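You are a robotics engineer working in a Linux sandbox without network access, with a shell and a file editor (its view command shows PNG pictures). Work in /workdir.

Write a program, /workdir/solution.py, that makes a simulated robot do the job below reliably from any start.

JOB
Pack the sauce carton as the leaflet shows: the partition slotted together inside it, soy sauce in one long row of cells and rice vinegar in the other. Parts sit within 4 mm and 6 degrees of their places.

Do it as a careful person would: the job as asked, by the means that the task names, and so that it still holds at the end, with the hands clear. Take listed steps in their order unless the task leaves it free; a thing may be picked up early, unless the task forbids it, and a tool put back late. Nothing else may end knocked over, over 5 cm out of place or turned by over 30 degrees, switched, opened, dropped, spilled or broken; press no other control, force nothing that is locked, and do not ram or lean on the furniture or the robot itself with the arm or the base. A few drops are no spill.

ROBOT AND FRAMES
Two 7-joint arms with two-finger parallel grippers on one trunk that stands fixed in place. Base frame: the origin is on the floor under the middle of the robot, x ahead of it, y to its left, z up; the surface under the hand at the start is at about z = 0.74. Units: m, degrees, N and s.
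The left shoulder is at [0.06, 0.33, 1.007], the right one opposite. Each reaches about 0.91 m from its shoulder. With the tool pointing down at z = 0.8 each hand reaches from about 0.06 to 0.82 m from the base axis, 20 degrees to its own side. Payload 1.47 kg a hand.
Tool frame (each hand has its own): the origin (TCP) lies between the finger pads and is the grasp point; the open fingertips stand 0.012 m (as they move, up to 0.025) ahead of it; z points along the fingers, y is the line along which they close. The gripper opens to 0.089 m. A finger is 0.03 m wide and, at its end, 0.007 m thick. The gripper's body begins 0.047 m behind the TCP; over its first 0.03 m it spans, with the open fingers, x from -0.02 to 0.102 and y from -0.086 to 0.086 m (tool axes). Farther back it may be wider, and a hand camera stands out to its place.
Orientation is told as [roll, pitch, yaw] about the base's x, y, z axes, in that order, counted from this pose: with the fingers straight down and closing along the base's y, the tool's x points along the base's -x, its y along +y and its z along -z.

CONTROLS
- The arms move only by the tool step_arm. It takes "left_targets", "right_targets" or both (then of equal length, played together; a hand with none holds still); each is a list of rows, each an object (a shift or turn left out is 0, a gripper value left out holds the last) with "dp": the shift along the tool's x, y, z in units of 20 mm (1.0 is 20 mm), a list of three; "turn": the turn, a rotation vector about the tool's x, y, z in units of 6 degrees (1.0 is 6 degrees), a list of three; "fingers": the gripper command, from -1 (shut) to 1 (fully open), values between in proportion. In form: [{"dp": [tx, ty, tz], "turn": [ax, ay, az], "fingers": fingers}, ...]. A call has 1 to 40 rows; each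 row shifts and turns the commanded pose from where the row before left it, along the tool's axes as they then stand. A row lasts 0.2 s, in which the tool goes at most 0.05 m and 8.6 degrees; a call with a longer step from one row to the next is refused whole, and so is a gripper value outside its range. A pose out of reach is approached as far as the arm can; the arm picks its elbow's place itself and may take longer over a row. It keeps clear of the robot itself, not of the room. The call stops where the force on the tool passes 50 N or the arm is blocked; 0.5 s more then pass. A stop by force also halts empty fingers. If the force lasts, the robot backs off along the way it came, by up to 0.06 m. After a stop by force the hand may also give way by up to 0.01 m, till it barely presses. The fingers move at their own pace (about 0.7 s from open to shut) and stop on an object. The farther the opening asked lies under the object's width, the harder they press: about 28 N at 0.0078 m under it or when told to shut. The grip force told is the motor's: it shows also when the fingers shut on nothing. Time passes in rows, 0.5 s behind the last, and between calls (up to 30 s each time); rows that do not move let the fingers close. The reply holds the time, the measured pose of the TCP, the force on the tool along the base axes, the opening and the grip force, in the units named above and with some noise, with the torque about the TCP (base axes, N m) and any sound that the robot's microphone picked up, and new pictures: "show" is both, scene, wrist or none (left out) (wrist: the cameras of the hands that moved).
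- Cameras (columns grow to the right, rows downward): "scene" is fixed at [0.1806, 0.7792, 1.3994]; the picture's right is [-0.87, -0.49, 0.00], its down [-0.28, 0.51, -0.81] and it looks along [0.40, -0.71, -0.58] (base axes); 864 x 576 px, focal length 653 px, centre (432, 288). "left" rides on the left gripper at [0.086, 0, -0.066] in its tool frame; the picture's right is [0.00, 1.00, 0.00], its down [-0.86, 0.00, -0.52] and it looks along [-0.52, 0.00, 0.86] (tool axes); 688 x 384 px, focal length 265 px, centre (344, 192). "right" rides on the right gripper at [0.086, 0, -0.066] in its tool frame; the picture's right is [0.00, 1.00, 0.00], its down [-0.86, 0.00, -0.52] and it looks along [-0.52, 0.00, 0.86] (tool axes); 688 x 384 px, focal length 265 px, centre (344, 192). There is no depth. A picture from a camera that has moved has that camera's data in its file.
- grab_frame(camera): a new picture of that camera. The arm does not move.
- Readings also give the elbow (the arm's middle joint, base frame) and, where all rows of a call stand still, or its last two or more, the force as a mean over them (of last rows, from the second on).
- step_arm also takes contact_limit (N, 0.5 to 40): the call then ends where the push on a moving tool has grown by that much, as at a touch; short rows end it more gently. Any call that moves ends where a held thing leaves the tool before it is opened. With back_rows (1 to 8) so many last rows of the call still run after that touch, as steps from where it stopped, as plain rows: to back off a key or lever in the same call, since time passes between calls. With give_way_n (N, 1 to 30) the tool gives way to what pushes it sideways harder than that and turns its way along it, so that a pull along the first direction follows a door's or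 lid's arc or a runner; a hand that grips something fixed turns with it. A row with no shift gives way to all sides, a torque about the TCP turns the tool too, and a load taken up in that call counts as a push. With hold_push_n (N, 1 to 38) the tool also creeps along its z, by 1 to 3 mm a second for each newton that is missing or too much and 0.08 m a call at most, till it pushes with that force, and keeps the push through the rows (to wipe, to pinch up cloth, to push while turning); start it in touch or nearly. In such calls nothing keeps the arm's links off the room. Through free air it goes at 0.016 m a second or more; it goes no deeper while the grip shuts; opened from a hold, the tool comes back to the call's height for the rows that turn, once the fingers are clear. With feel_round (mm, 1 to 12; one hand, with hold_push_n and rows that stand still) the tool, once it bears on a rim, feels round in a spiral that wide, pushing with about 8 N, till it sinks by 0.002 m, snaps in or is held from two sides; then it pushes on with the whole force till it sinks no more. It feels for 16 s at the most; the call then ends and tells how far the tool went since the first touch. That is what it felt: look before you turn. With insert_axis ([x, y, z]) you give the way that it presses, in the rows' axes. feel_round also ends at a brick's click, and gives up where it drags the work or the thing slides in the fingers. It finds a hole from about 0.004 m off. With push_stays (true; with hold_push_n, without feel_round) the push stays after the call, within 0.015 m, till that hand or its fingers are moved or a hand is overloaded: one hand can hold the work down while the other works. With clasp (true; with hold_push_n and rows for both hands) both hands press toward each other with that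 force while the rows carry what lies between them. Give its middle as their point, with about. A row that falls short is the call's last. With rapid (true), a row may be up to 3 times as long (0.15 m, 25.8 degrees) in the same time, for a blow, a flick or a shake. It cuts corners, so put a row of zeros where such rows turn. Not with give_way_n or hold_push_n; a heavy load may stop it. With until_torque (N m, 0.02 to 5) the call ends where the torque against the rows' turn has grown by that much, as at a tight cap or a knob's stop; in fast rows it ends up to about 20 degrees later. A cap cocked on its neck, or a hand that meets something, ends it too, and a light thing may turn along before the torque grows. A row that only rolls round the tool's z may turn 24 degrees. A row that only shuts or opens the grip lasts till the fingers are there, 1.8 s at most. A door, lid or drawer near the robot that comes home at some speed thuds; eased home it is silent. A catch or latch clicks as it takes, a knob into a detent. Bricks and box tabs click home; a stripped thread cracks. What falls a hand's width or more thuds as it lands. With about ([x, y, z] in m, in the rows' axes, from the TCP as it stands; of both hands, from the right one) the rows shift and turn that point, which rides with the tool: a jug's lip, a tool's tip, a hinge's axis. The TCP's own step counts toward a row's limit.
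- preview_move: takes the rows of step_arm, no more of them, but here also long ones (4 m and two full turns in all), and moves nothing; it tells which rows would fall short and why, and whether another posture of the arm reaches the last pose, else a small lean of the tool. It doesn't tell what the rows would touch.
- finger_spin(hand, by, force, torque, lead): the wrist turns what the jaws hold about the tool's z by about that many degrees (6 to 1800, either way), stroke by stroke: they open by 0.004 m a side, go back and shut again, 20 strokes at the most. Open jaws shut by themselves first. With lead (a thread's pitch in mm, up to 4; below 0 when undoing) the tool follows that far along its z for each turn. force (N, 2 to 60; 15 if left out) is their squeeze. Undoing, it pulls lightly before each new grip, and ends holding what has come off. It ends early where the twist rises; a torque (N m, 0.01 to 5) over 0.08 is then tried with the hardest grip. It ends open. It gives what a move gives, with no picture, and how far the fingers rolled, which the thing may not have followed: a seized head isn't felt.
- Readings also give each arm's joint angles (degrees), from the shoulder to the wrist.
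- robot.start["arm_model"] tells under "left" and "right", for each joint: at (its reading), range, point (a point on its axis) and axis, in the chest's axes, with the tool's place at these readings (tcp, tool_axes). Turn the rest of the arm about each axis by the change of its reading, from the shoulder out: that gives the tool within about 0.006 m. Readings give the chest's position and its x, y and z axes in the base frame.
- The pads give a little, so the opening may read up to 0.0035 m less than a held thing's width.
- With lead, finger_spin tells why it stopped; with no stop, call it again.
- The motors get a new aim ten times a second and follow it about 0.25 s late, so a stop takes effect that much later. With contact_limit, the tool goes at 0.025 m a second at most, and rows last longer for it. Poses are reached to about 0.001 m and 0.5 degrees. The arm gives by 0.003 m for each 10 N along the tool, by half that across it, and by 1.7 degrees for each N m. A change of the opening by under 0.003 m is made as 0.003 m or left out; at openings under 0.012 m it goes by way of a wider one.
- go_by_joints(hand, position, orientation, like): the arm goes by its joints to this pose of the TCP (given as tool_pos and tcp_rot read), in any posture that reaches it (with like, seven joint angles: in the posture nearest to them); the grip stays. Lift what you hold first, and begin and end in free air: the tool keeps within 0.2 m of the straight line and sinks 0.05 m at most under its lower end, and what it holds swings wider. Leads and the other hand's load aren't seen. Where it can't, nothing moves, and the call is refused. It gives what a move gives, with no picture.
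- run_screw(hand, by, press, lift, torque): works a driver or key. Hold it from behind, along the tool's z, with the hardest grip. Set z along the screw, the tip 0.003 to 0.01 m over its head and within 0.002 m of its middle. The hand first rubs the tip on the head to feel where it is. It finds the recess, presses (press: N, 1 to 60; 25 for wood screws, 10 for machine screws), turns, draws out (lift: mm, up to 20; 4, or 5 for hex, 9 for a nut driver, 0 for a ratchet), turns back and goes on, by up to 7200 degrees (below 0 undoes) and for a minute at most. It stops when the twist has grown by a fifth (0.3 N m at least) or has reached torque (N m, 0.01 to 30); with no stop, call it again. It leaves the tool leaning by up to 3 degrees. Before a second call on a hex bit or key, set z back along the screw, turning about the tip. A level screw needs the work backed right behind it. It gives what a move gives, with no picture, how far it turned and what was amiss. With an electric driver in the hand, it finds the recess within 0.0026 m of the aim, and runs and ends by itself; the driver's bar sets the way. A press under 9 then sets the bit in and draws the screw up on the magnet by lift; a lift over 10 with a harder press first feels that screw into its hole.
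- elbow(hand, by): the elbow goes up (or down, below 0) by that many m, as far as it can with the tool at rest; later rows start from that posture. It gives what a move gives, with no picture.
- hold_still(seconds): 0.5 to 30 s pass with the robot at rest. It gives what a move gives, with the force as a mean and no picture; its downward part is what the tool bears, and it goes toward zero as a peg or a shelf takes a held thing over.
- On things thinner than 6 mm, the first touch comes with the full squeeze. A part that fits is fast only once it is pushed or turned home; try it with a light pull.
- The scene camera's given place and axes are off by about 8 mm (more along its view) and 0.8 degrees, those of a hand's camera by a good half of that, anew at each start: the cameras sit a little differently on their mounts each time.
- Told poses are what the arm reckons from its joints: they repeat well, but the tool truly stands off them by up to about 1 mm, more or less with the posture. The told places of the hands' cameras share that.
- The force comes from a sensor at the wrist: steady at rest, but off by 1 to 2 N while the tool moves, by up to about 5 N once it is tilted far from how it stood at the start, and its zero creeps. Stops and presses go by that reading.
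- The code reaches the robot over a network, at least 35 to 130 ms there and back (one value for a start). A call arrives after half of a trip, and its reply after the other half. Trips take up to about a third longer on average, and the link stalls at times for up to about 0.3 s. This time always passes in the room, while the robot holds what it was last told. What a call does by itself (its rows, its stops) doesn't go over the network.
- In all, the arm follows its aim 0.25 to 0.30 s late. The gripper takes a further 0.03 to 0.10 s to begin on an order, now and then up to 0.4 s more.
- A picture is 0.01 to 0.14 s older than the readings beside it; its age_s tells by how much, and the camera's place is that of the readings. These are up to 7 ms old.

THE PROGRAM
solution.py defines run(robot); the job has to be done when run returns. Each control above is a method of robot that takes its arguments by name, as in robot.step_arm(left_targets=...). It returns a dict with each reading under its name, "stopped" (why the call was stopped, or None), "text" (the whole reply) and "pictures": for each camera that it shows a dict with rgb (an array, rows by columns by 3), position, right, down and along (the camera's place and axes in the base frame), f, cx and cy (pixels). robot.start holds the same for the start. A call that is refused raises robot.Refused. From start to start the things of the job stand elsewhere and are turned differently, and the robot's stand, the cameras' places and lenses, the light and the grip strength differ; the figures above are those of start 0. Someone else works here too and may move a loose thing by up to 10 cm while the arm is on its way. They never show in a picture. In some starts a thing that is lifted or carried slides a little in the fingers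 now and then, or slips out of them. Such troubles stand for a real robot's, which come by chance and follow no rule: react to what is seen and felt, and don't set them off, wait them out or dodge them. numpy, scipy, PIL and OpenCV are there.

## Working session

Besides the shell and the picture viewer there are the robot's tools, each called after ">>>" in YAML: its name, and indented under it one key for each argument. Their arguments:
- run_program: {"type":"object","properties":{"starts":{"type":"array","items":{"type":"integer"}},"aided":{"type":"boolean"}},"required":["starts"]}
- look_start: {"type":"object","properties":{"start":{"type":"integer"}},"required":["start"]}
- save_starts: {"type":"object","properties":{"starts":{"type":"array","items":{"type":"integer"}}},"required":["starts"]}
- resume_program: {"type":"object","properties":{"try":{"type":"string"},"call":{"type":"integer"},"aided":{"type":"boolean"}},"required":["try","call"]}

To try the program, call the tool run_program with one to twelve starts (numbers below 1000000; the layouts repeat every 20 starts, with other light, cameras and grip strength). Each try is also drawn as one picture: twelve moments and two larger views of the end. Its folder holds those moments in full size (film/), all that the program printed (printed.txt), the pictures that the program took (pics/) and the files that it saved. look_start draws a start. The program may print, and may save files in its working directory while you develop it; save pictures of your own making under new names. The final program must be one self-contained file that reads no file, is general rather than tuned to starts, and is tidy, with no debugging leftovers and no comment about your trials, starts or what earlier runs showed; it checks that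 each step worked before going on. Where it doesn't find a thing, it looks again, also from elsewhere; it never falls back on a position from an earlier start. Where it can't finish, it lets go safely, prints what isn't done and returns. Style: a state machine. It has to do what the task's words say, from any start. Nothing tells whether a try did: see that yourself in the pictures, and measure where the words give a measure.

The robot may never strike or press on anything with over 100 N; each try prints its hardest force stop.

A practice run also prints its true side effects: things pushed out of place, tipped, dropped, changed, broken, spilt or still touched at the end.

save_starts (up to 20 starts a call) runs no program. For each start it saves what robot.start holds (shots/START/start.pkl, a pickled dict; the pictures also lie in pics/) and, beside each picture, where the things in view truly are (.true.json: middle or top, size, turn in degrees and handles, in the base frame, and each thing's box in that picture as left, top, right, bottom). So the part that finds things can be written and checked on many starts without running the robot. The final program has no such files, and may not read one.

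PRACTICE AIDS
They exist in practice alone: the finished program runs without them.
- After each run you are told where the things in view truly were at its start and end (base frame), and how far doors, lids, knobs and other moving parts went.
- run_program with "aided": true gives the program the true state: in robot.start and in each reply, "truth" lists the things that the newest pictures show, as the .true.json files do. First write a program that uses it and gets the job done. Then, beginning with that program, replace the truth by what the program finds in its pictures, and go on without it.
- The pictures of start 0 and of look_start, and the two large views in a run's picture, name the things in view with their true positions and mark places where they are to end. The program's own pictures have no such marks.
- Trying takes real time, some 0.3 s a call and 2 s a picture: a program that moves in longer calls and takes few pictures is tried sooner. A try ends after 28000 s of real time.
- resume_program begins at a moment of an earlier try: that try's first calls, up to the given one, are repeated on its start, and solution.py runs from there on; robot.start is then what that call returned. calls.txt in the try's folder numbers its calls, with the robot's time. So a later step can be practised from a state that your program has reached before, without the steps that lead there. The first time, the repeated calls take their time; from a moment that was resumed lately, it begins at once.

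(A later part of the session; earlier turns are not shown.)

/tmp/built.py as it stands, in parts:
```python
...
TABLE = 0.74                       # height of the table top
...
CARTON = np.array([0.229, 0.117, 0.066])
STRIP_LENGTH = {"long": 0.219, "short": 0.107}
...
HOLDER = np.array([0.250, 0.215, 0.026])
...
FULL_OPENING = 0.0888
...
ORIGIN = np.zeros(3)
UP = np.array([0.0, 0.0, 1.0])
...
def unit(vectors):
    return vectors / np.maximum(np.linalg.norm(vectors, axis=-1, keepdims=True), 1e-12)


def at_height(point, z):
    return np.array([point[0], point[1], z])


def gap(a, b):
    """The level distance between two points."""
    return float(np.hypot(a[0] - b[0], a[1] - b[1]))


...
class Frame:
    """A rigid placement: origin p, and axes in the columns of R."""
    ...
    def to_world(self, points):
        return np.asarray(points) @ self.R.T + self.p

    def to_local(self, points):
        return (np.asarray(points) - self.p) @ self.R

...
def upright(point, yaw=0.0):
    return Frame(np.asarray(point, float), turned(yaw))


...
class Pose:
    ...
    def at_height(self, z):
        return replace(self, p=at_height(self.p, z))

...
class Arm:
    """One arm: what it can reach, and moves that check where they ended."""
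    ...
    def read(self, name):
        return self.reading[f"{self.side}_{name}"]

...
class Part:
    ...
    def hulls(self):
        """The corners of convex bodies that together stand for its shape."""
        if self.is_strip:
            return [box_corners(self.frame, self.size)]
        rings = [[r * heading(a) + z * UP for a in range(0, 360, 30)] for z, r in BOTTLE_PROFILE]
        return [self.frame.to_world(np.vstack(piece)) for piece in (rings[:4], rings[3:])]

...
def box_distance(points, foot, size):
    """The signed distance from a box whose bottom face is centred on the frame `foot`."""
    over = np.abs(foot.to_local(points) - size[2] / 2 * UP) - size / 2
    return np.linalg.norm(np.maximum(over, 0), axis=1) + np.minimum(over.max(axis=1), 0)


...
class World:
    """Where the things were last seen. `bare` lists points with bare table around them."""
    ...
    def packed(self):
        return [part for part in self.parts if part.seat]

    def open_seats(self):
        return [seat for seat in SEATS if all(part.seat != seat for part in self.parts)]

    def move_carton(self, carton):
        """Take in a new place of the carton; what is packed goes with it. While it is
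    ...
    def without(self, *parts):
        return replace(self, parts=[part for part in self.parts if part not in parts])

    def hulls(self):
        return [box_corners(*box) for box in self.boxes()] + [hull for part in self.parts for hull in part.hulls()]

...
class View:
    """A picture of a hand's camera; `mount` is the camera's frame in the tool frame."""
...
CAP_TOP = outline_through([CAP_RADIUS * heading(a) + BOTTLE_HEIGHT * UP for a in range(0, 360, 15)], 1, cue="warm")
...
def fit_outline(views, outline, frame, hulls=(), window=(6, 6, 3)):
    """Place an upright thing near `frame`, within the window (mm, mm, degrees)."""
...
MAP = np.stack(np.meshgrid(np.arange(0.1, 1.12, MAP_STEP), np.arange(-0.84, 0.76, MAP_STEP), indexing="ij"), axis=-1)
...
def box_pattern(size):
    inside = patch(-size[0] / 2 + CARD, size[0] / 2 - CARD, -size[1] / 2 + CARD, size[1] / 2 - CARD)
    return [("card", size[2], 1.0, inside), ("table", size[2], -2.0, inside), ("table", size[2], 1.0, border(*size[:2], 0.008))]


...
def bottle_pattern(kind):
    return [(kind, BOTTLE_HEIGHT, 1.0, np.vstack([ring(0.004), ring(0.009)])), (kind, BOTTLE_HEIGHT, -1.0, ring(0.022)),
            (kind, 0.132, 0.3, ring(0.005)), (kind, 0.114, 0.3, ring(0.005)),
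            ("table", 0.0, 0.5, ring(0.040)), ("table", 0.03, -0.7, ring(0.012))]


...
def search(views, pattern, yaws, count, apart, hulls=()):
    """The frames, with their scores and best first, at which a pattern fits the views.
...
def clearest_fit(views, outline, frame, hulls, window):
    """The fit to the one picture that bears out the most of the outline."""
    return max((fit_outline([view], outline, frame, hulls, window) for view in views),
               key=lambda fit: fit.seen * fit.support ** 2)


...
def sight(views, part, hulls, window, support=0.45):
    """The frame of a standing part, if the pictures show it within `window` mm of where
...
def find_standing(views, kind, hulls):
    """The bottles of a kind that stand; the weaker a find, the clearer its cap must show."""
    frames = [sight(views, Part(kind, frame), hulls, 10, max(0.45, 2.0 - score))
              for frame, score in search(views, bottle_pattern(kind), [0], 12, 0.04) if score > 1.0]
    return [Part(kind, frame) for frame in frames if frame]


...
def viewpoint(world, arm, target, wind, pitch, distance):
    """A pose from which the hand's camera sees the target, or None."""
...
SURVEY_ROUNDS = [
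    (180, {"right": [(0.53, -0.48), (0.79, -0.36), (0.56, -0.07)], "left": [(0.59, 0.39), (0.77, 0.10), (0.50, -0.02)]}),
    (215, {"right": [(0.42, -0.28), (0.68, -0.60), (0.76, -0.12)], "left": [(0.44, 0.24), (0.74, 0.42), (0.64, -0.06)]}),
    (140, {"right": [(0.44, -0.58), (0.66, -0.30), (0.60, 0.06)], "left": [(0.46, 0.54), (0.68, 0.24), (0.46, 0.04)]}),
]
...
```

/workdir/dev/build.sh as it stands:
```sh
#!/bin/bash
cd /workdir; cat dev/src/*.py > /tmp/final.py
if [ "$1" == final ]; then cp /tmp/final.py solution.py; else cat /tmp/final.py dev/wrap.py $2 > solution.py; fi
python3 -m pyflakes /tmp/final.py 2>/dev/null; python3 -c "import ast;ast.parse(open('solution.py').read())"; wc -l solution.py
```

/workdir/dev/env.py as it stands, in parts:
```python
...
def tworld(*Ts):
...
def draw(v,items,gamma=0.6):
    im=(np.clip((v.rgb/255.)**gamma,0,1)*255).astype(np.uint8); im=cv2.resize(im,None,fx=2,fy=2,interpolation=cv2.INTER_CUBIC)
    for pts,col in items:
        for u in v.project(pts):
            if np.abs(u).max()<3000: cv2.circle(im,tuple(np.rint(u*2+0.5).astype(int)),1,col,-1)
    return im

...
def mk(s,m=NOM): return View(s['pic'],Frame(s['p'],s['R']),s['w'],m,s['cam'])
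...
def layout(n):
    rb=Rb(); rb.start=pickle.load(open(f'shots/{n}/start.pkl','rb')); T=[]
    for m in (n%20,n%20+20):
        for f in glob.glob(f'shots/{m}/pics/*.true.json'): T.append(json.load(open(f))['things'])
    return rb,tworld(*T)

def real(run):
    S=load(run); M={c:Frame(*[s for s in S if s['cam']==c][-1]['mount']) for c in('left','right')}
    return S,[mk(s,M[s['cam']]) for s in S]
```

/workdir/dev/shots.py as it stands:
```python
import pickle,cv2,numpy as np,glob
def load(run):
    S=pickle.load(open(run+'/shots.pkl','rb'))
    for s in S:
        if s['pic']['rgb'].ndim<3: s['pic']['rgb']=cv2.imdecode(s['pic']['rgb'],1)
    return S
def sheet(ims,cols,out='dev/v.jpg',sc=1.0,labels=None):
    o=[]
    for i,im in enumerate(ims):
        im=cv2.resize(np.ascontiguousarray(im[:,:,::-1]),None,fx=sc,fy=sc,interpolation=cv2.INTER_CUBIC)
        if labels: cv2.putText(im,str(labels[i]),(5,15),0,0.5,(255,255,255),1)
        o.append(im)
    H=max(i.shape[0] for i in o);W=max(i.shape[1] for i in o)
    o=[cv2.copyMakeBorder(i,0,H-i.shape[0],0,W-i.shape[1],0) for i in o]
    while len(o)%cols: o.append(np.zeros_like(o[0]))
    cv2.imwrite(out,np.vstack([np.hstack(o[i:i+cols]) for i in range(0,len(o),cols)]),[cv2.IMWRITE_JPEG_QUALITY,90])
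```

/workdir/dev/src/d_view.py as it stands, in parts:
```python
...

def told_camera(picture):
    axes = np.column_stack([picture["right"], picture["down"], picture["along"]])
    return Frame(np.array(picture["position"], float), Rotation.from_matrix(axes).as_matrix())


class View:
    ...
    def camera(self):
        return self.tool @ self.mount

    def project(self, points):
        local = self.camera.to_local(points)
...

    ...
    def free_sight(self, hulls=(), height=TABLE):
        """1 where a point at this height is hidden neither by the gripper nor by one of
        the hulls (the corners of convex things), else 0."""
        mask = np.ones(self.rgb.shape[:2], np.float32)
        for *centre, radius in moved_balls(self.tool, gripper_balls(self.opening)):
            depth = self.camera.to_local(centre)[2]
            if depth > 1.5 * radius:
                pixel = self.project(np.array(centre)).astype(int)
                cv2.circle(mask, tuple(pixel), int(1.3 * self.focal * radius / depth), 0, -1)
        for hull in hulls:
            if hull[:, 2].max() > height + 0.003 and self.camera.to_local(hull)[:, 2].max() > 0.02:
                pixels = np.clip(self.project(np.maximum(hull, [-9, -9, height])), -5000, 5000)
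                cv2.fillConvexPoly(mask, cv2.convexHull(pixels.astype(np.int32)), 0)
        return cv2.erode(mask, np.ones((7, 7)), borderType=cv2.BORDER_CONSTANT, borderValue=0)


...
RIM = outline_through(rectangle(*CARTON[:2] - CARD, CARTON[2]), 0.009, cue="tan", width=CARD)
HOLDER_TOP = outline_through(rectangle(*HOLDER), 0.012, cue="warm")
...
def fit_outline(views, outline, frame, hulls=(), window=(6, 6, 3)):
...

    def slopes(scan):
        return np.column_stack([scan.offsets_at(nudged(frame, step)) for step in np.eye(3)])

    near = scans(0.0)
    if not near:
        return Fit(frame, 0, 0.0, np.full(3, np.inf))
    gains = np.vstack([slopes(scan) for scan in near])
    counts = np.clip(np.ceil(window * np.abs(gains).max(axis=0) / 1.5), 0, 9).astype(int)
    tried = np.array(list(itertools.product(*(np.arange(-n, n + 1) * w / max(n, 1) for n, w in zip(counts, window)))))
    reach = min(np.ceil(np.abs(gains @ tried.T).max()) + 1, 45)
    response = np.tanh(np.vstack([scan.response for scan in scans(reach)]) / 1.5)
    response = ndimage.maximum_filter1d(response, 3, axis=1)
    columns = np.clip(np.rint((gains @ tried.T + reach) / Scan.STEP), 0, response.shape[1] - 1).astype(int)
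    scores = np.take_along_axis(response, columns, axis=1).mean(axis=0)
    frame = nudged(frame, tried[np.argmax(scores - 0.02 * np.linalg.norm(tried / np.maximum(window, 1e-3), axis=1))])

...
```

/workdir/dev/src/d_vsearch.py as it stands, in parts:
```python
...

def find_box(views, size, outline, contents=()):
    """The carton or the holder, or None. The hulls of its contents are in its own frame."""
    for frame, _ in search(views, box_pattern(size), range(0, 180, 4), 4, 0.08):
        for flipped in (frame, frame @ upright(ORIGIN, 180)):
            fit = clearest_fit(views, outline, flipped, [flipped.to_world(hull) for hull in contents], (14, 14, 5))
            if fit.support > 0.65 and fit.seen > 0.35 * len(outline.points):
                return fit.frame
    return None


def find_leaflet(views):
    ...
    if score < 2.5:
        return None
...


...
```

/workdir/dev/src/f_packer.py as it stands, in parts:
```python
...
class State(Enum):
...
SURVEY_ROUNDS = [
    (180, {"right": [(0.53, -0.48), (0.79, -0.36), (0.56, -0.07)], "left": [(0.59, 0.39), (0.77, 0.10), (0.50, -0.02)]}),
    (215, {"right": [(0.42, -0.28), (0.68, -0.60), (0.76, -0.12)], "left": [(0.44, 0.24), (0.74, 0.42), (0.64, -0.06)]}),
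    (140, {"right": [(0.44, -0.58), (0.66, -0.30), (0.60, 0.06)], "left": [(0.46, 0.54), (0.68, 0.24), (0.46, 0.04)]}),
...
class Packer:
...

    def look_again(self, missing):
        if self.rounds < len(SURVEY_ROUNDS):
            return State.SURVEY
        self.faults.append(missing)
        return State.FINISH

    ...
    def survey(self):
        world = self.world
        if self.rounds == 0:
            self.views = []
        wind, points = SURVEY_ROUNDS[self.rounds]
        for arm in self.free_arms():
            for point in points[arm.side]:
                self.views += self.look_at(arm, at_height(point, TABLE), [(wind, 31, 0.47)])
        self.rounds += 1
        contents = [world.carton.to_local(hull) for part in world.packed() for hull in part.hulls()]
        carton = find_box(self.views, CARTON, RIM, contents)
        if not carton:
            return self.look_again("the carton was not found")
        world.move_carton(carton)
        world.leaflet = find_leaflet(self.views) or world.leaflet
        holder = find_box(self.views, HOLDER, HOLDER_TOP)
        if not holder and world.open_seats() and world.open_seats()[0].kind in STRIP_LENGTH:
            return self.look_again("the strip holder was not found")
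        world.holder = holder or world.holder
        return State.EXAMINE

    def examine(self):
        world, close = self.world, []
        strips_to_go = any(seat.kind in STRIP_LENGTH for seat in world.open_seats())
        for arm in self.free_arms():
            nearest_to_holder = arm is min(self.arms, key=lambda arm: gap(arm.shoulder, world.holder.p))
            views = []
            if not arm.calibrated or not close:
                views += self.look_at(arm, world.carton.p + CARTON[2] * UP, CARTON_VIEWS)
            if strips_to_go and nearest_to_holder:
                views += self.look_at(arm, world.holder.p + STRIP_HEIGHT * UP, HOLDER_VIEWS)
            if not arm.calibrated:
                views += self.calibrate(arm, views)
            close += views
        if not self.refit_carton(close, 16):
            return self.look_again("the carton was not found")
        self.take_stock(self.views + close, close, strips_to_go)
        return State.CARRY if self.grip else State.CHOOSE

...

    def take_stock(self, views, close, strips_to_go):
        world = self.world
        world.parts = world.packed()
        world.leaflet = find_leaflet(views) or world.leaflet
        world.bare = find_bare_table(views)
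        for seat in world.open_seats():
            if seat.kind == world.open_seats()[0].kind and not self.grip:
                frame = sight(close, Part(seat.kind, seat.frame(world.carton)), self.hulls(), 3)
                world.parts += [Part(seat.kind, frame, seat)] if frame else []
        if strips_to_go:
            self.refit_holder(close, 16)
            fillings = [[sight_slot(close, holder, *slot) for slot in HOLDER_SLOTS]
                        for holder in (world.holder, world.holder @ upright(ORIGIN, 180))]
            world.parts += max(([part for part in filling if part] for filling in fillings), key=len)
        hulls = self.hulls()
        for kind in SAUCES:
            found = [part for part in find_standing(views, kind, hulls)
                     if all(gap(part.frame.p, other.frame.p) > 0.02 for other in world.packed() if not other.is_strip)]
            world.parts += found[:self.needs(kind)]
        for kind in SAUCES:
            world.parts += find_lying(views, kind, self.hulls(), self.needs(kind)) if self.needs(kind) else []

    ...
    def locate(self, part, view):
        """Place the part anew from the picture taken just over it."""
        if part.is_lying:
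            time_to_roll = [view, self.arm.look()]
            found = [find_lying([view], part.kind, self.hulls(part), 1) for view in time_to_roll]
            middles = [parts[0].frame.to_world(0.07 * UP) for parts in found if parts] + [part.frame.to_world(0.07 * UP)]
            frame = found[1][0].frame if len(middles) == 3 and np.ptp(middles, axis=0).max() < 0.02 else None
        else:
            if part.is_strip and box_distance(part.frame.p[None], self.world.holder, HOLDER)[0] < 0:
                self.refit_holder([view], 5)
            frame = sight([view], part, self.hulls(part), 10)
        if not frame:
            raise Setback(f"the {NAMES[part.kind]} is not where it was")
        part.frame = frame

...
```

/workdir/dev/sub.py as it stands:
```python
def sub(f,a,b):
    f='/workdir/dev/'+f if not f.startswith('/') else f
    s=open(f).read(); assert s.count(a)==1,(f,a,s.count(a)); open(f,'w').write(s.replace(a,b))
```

View /workdir/dev/v.jpg

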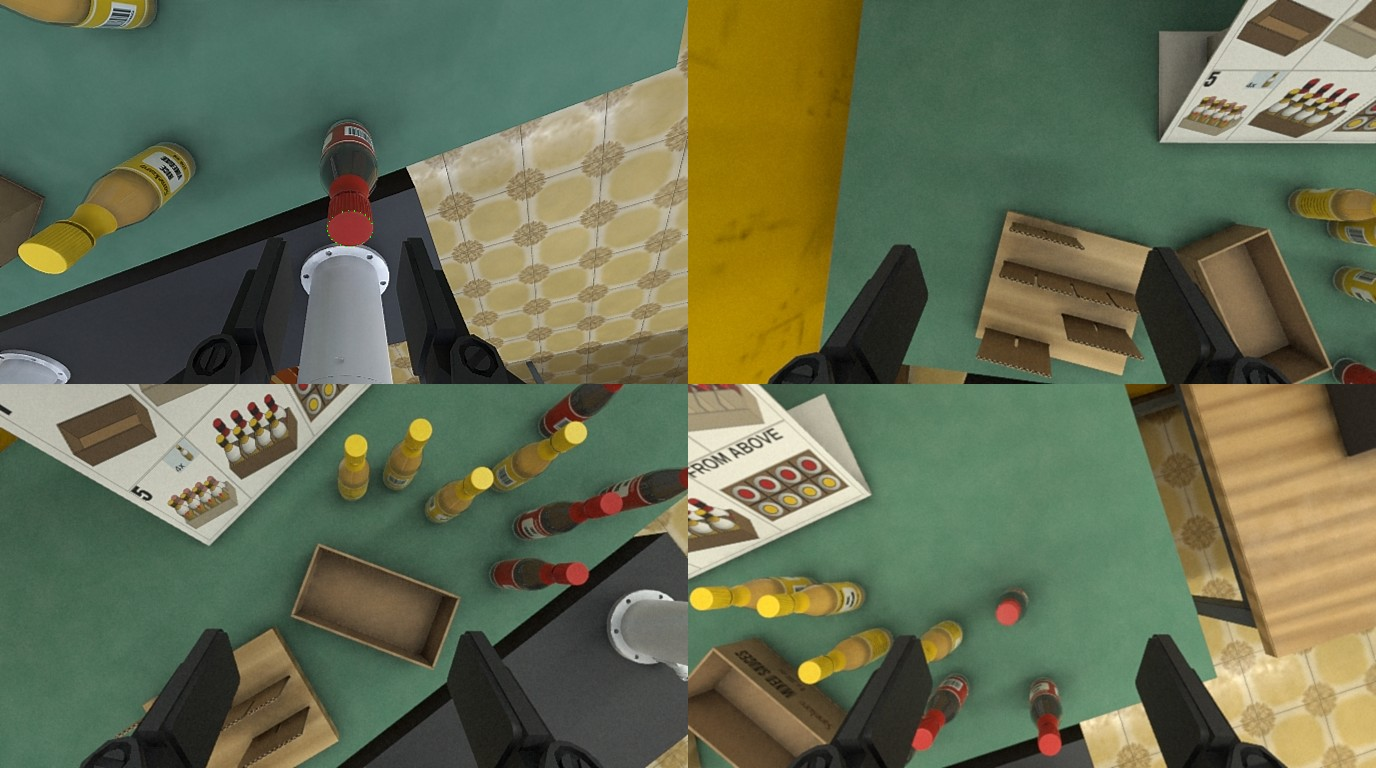

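```bash
cd /workdir && cat > /tmp/t9.py <<'E'
exec(open('dev/env.py').read())
S,V=real('runs/018_start69'); W=tworld(*[s['truth'] for s in S[53:63]]); W.leaflet=tworld(*[s['truth'] for s in S[:6]]).leaflet; part=min(W.parts,key=lambda p:gap(p.frame.p,[0.245,-0.412]))
for h in W.without(part).hulls():
    m=V[53].free_sight([h],0.89); u=V[53].project(part.frame.p+0.15*UP).astype(int)
    if m[u[1],u[0]]<1: print('hides',np.round(h.mean(0),3),np.round(V[53].camera.to_local(h)[:,2],2))
print('sight',sight([V[53]],part,W.without(part).hulls(),10) is not None)
E
python3 /tmp/t9.py
python3 - <<'E'
exec(open('/workdir/dev/sub.py').read())
sub('src/d_view.py','''            if hull[:, 2].max() > height + 0.003 and self.camera.to_local(hull)[:, 2].max() > 0.02:
                pixels = np.clip(self.project(np.maximum(hull, [-9, -9, height])), -5000, 5000)
                cv2.fillConvexPoly(mask, cv2.convexHull(pixels.astype(np.int32)), 0)
''','''            hull = cut(hull, hull[:, 2] - height - 0.003)
            hull = cut(hull, self.camera.to_local(hull)[:, 2] - 0.02)
            if len(hull):
                cv2.fillConvexPoly(mask, cv2.convexHull(self.project(hull).astype(np.int32)), 0)
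''')
sub('src/d_view.py','''def told_camera(picture):''','''def cut(hull, levels):
    """Points that span the piece of a convex hull that lies over a plane, given how
    far over it each of its points is."""
    over = levels > 0
    shares = levels[over, None] / (levels[over, None] - levels[~over])
    crossings = hull[over, None] + shares[..., None] * (hull[~over] - hull[over, None])
    return np.vstack([hull[over], crossings.reshape(-1, 3)])


def told_camera(picture):''')
E
python3 /tmp/t9.py
cat > /tmp/t10.py <<'E'
exec(open('dev/env.py').read())
import itertools
for run in sorted(glob.glob('runs/01[78]_*')):
    S,V=real(run)
    for k,g in itertools.groupby(range(len(S)),key=lambda i:S[i]['tag']):
        g=list(g)
        if k!='survey': continue
        g=g[:6]; VV=[mk(S[i],Frame(*S[i]['mount'])) for i in g]; W=tworld(*[S[i]['truth'] for i in g]); W.parts=[p for p in W.parts if box_distance(p.frame.p[None]+0.01*UP,W.carton,CARTON)[0]<0]
        contents=[W.carton.to_local(h) for p in W.parts for h in p.hulls()]; o=[]
        for size,outl,T,c in ((HOLDER,HOLDER_TOP,W.holder,[]),(CARTON,RIM,W.carton,contents)):
            r=[]
            for frame,sc in search(VV, box_pattern(size), range(0, 180, 4), 3, 0.08):
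                if size is CARTON and box_distance(frame.p[None]+0.01*UP,W.holder,HOLDER)[0]<0.03: continue
                f=max((clearest_fit(VV, outl, fl, [fl.to_world(h) for h in c], (14, 14, 5)) for fl in (frame, frame @ upright(ORIGIN, 180))),key=lambda f:f.support)
                r.append('%s%.2f+%.2f/%d'%('*' if gap(f.frame.p,T.p)<0.02 else '',sc,f.support,f.seen))
            o.append(' '.join(r))
        print(run[-7:],g[0],len(W.parts),' | '.join(o))
E
python3 /tmp/t10.py
```

```text
sight True
sight True
start41 0 0 *1.87+0.67/55 1.04+0.83/24 1.02+0.31/78 | *1.91+0.87/67
start42 0 0 *1.86+0.89/78 0.75+0.44/37 0.70+0.40/73 | *1.75+1.00/76
start42 14 0 *1.93+0.88/78 0.77+0.44/45 0.77+0.41/78 | *1.94+1.00/71
start42 25 0 *1.95+0.97/68 0.78+0.38/41 0.77+0.39/78 | *1.92+1.00/76
start42 75 6 *1.94+1.00/78 0.77+0.44/69 0.76+0.37/78 | *1.39+1.00/43 0.89+0.52/50
start42 84 6 *1.94+1.00/78 0.76+0.38/78 0.76+0.37/78 | *1.44+1.00/42
start42 93 6 *1.95+1.00/73 0.78+0.75/40 0.78+0.50/46 | *1.42+1.00/41
start42 127 10 *1.94+1.00/78 0.77+0.43/69 0.76+0.38/78 | *1.24+1.00/34
start42 136 10 *1.94+1.00/78 0.76+0.38/78 0.75+0.43/70 | *1.17+1.00/24
start42 145 10 *1.95+1.00/73 0.78+0.52/46 0.77+0.75/39 | *1.28+1.00/37
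start63 0 0 *1.93+0.81/78 0.80+0.30/78 0.76+0.34/35 | *1.81+1.00/76
start64 0 0 *1.87+0.87/78 1.03+1.00/18 1.01+0.29/78 | *1.90+1.00/76 1.23+0.72/15
start65 0 0 *1.93+1.00/47 1.05+0.33/58 0.89+0.53/28 | *1.95+0.99/76
start65 15 0 *1.93+0.87/78 1.16+0.35/71 0.92+0.30/68 | *1.93+1.00/76
start66 0 0 *1.88+0.85/78 0.97+1.00/18 0.94+0.32/78 | *1.84+1.00/76
start69 0 0 *1.88+0.93/73 0.91+0.45/71 0.86+0.42/78 | *1.94+0.97/76
start69 54 6 *1.92+1.00/78 0.80+0.52/60 0.78+1.00/12 | *1.54+0.98/52
start69 64 6 *1.92+1.00/78 0.79+0.52/60 0.78+1.00/13 | *1.52+1.00/52
start69 72 6 *1.93+1.00/78 0.81+0.55/67 0.81+0.44/59 | *1.28+1.00/38
start70 0 0 *1.74+0.98/54 1.14+0.73/22 1.13+0.84/25 | *1.80+1.00/76
start76 0 0 *1.80+1.00/25 0.86+0.39/66 0.84+0.27/78 | *1.94+1.00/76
start78 0 0 *1.90+0.97/62 1.00+0.81/18 0.98+0.28/78 | *1.94+1.00/74
start78 15 0 *1.93+1.00/61 1.05+1.00/17 1.03+0.65/17 | *1.97+1.00/76 1.23+0.92/11
start78 47 2 *1.94+1.00/78 1.05+1.00/16 1.03+0.67/17 | *1.95+1.00/66 1.23+0.35/59
start78 58 2 *1.94+1.00/78 1.07+0.95/19 1.04+0.86/22 | *1.94+1.00/68
start78 69 2 *1.89+1.00/74 1.07+0.91/25 1.00+0.26/78 | *1.93+1.00/65
```

```bash
cd /workdir && cat > /tmp/t9.py <<'E'
exec(open('dev/env.py').read())
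S,V=real('runs/018_start69'); W=tworld(*[s['truth'] for s in S[54:63]]); part=min(W.parts,key=lambda p:gap(p.frame.p,[0.245,-0.412]))
H=W.without(*[p for p in W.parts if gap(p.frame.p,W.carton.p)>0.12]).hulls()
print([(np.round(f.p[:2],3),round(float(s),2)) for f,s in search(V[54:63],bottle_pattern('soy'),[0],5,0.04)])
F=find_standing(V[54:63],'soy',H); f=min(F,key=lambda p:gap(p.frame.p,part.frame.p)); print(f.frame.p)
fit=fit_outline(V[54:63],CAP_TOP,f.frame,H,(2,2,0)); print(fit.support,fit.seen)
fit=fit_outline(V[54:63],CAP_TOP,part.frame,H,(2,2,0)); print(fit.support,fit.seen)
ims=[]
for v in V[54:63]:
    u=v.project(part.frame.p+0.15*UP)
    if 0<u[0]<688 and 0<u[1]<384:
        im=draw(v,[(f.frame.to_world(CAP_TOP.points),(0,255,0))],0.8); u=(u*2).astype(int); ims.append(im[max(u[1]-150,0):u[1]+150,max(u[0]-200,0):u[0]+200])
sheet(ims,3,sc=1.2)
E
python3 /tmp/t9.py
```

```text
[(array([ 0.256, -0.416]), 1.65), (array([0.492, 0.06 ]), 1.62), (array([0.384, 0.012]), 1.53), (array([0.44, 0.04]), 1.53), (array([ 0.296, -0.22 ]), 0.5)]
[ 0.25594867 -0.41462768  0.74      ]
0.5626582786440849 20
0.9090909090909091 11
```

View /workdir/dev/v.jpg

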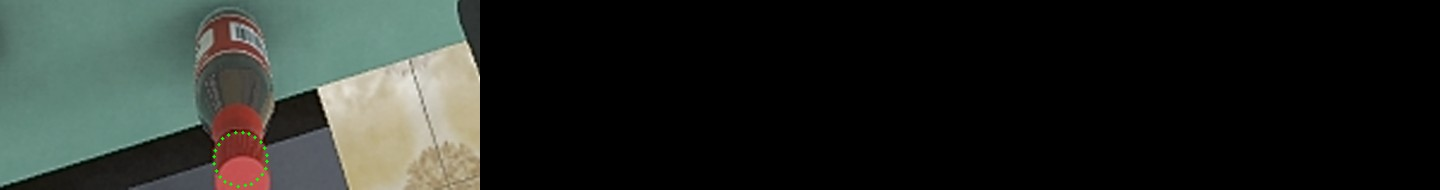

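```bash
cd /workdir && cat > /tmp/t11.py <<'E'
exec(open('dev/env.py').read())
rb,W=layout(9); arms={s:Arm(rb,s) for s in('left','right')}
R=[SURVEY_ROUNDS[0],(180, {"right": [(0.44, -0.20), (0.45, -0.50), (0.79, -0.38), (0.62, -0.10)], "left": [(0.45, 0.43), (0.70, 0.40), (0.77, 0.08), (0.46, 0.06)]})]+SURVEY_ROUNDS[1:]
ims=[]
for wind,pts in R:
    cnt=np.zeros((2,*MAP.shape[:2]))
    for side in pts:
        for p in pts[side]:
            pose=viewpoint(World(),arms[side],at_height(p,TABLE),wind,31,0.47)
            if not pose: print('none',side,p); continue
            v=View(rb.start['pictures'][side],pose.frame,FULL_OPENING,arms[side].mount,side)
            for k,h in enumerate((0.15,0.0)):
                P=np.dstack([MAP,np.full(MAP.shape[:2],TABLE+h)])
                cnt[k]+=(cv2.remap(cv2.erode(v.free_sight(),np.ones((15,15)),borderType=cv2.BORDER_CONSTANT,borderValue=0),v.project(P).astype(np.float32),None,1)>0.5)*(unit(v.camera.p-P)[...,2]>0.55)
    for k in (0,1):
        im=np.array([[200,0,0],[200,200,0],[0,160,0],[0,90,200]],np.uint8)[np.minimum(cnt[k],3).astype(int)].copy()
        for n in range(20):
            for p in layout(n)[1].parts: cv2.circle(im,(int((p.frame.p[1]+0.84)/0.004),int((p.frame.p[0]-0.1)/0.004)),1,(0,0,0),-1)
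        ims.append(im[::-1,::-1])
sheet(ims[0::2]+ims[1::2],4,sc=0.9)
E
python3 /tmp/t11.py
```

```text
(no output)
```

View /workdir/dev/v.jpg

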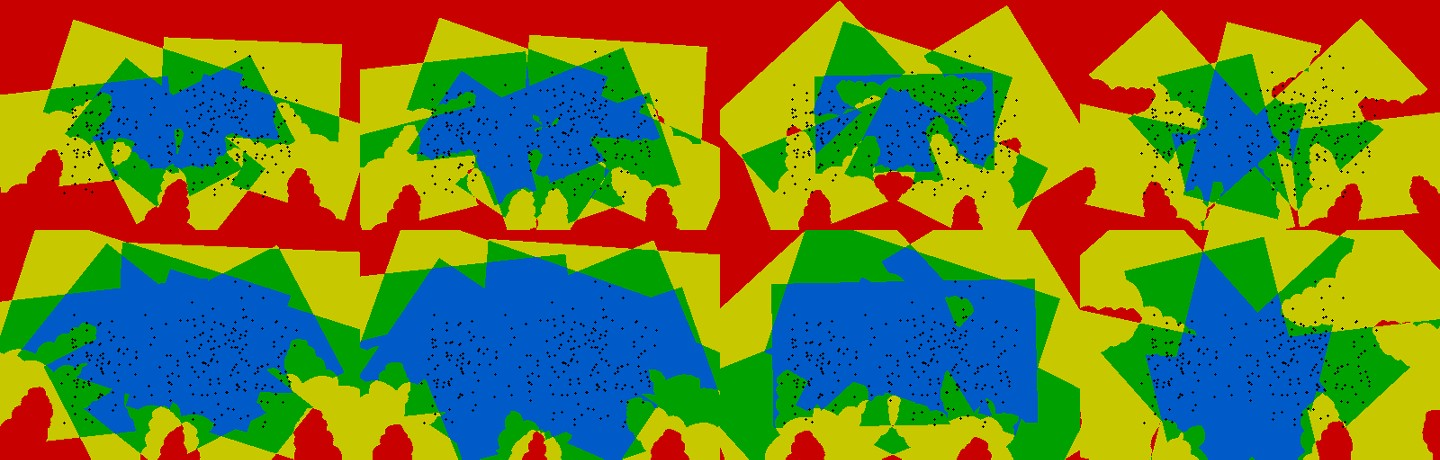

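```bash
cd /workdir && python3 - <<'E'
exec(open('/workdir/dev/sub.py').read())
sub('src/f_packer.py','''    (180, {"right": [(0.53, -0.48), (0.79, -0.36), (0.56, -0.07)], "left": [(0.59, 0.39), (0.77, 0.10), (0.50, -0.02)]}),
''','''    (180, {"right": [(0.45, -0.50), (0.79, -0.38), (0.62, -0.10), (0.44, -0.20)],
           "left": [(0.45, 0.43), (0.70, 0.40), (0.77, 0.08), (0.46, 0.06)]}),
''')
sub('src/d_vsearch.py','''def find_box(views, size, outline, contents=()):
    """The carton or the holder, or None. The hulls of its contents are in its own frame."""
    for frame, _ in search(views, box_pattern(size), range(0, 180, 4), 4, 0.08):
        for flipped in (frame, frame @ upright(ORIGIN, 180)):
            fit = clearest_fit(views, outline, flipped, [flipped.to_world(hull) for hull in contents], (14, 14, 5))
            if fit.support > 0.65 and fit.seen > 0.35 * len(outline.points):
                return fit.frame
    return None
''','''def find_box(views, size, outline, contents=(), other=None):
    """The holder or the carton, or None. The hulls of its contents are in its own frame;
    `other` is the frame of a box that is not to be taken for it."""
    for frame, score in search(views, box_pattern(size), range(0, 180, 4), 5, 0.08):
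        if other and gap(frame.p, other.p) < 0.14:
            continue
        for flipped in (frame, frame @ upright(ORIGIN, 180)):
            fit = clearest_fit(views, outline, flipped, [flipped.to_world(hull) for hull in contents], (14, 14, 5))
            if score + fit.support > 2.1 and fit.seen >= 20:
                return fit.frame
    return None
''')
sub('src/f_packer.py','''        contents = [world.carton.to_local(hull) for part in world.packed() for hull in part.hulls()]
        carton = find_box(self.views, CARTON, RIM, contents)
        if not carton:
            return self.look_again("the carton was not found")
        world.move_carton(carton)
        world.leaflet = find_leaflet(self.views) or world.leaflet
        holder = find_box(self.views, HOLDER, HOLDER_TOP)
        if not holder and world.open_seats() and world.open_seats()[0].kind in STRIP_LENGTH:
            return self.look_again("the strip holder was not found")
        world.holder = holder or world.holder
        return State.EXAMINE
''','''        holder = find_box(self.views, HOLDER, HOLDER_TOP)
        if not holder and self.strips_to_go():
            return self.look_again("the strip holder was not found")
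        world.holder = holder or world.holder
        contents = [world.carton.to_local(hull) for part in world.packed() for hull in part.hulls()]
        carton = find_box(self.views, CARTON, RIM, contents, world.holder)
        if not carton:
            return self.look_again("the carton was not found")
        world.move_carton(carton)
        world.leaflet = find_leaflet(self.views) or world.leaflet
        return State.EXAMINE
''')
sub('src/f_packer.py','''        strips_to_go = any(seat.kind in STRIP_LENGTH for seat in world.open_seats())
''','')
sub('src/f_packer.py','if strips_to_go and nearest','if self.strips_to_go() and nearest')
sub('src/f_packer.py','self.take_stock(self.views + close, close, strips_to_go)','self.take_stock(self.views + close, close)')
sub('src/f_packer.py','def take_stock(self, views, close, strips_to_go):','def take_stock(self, views, close):')
sub('src/f_packer.py','        if strips_to_go:\n','        if self.strips_to_go():\n')
sub('src/f_packer.py','''    def look_again(self, missing):''','''    def strips_to_go(self):
        return any(seat.kind in STRIP_LENGTH for seat in self.world.open_seats())

    def look_again(self, missing):''')
sub('src/d_view.py','''    counts = np.clip(np.ceil(window * np.abs(gains).max(axis=0) / 1.5), 0, 9).astype(int)''','''    counts = np.clip(np.ceil(window * np.abs(gains).max(axis=0) / 1.5), 0, 9 if window.all() else 25).astype(int)''')
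sub('src/f_packer.py','frame = sight([view], part, self.hulls(part), 10)','frame = sight([view], part, self.hulls(part), 10 if part.is_strip else 18)')
E
dev/build.sh; cat > dev/brief.sh <<'E'
#!/bin/bash
for d in /workdir/runs/$1_*; do echo "== $(basename $d)"; grep -v -E '^(long|short|soy|vinegar) |^     seen|^   end|^finish|^inspect \[\]|^survey.*shots 0 7.*EXAMINE|^examine.*1, .short.: 3, .soy.: 4, .vinegar.: 4' $d/log.txt | cut -c1-${2:-170}; grep -E '^     seen' $d/log.txt | python3 -c "
import sys,re,numpy as np
m=0
for l in sys.stdin:
    r=re.search(r'TRUE \[(.*?)\]',l)
    if r: m=max(m,np.linalg.norm([float(x) for x in r.group(1).split()]))
print('   max err %.1f'%m)"; done
E
chmod +x dev/brief.sh
```

```text
1706 solution.py
```

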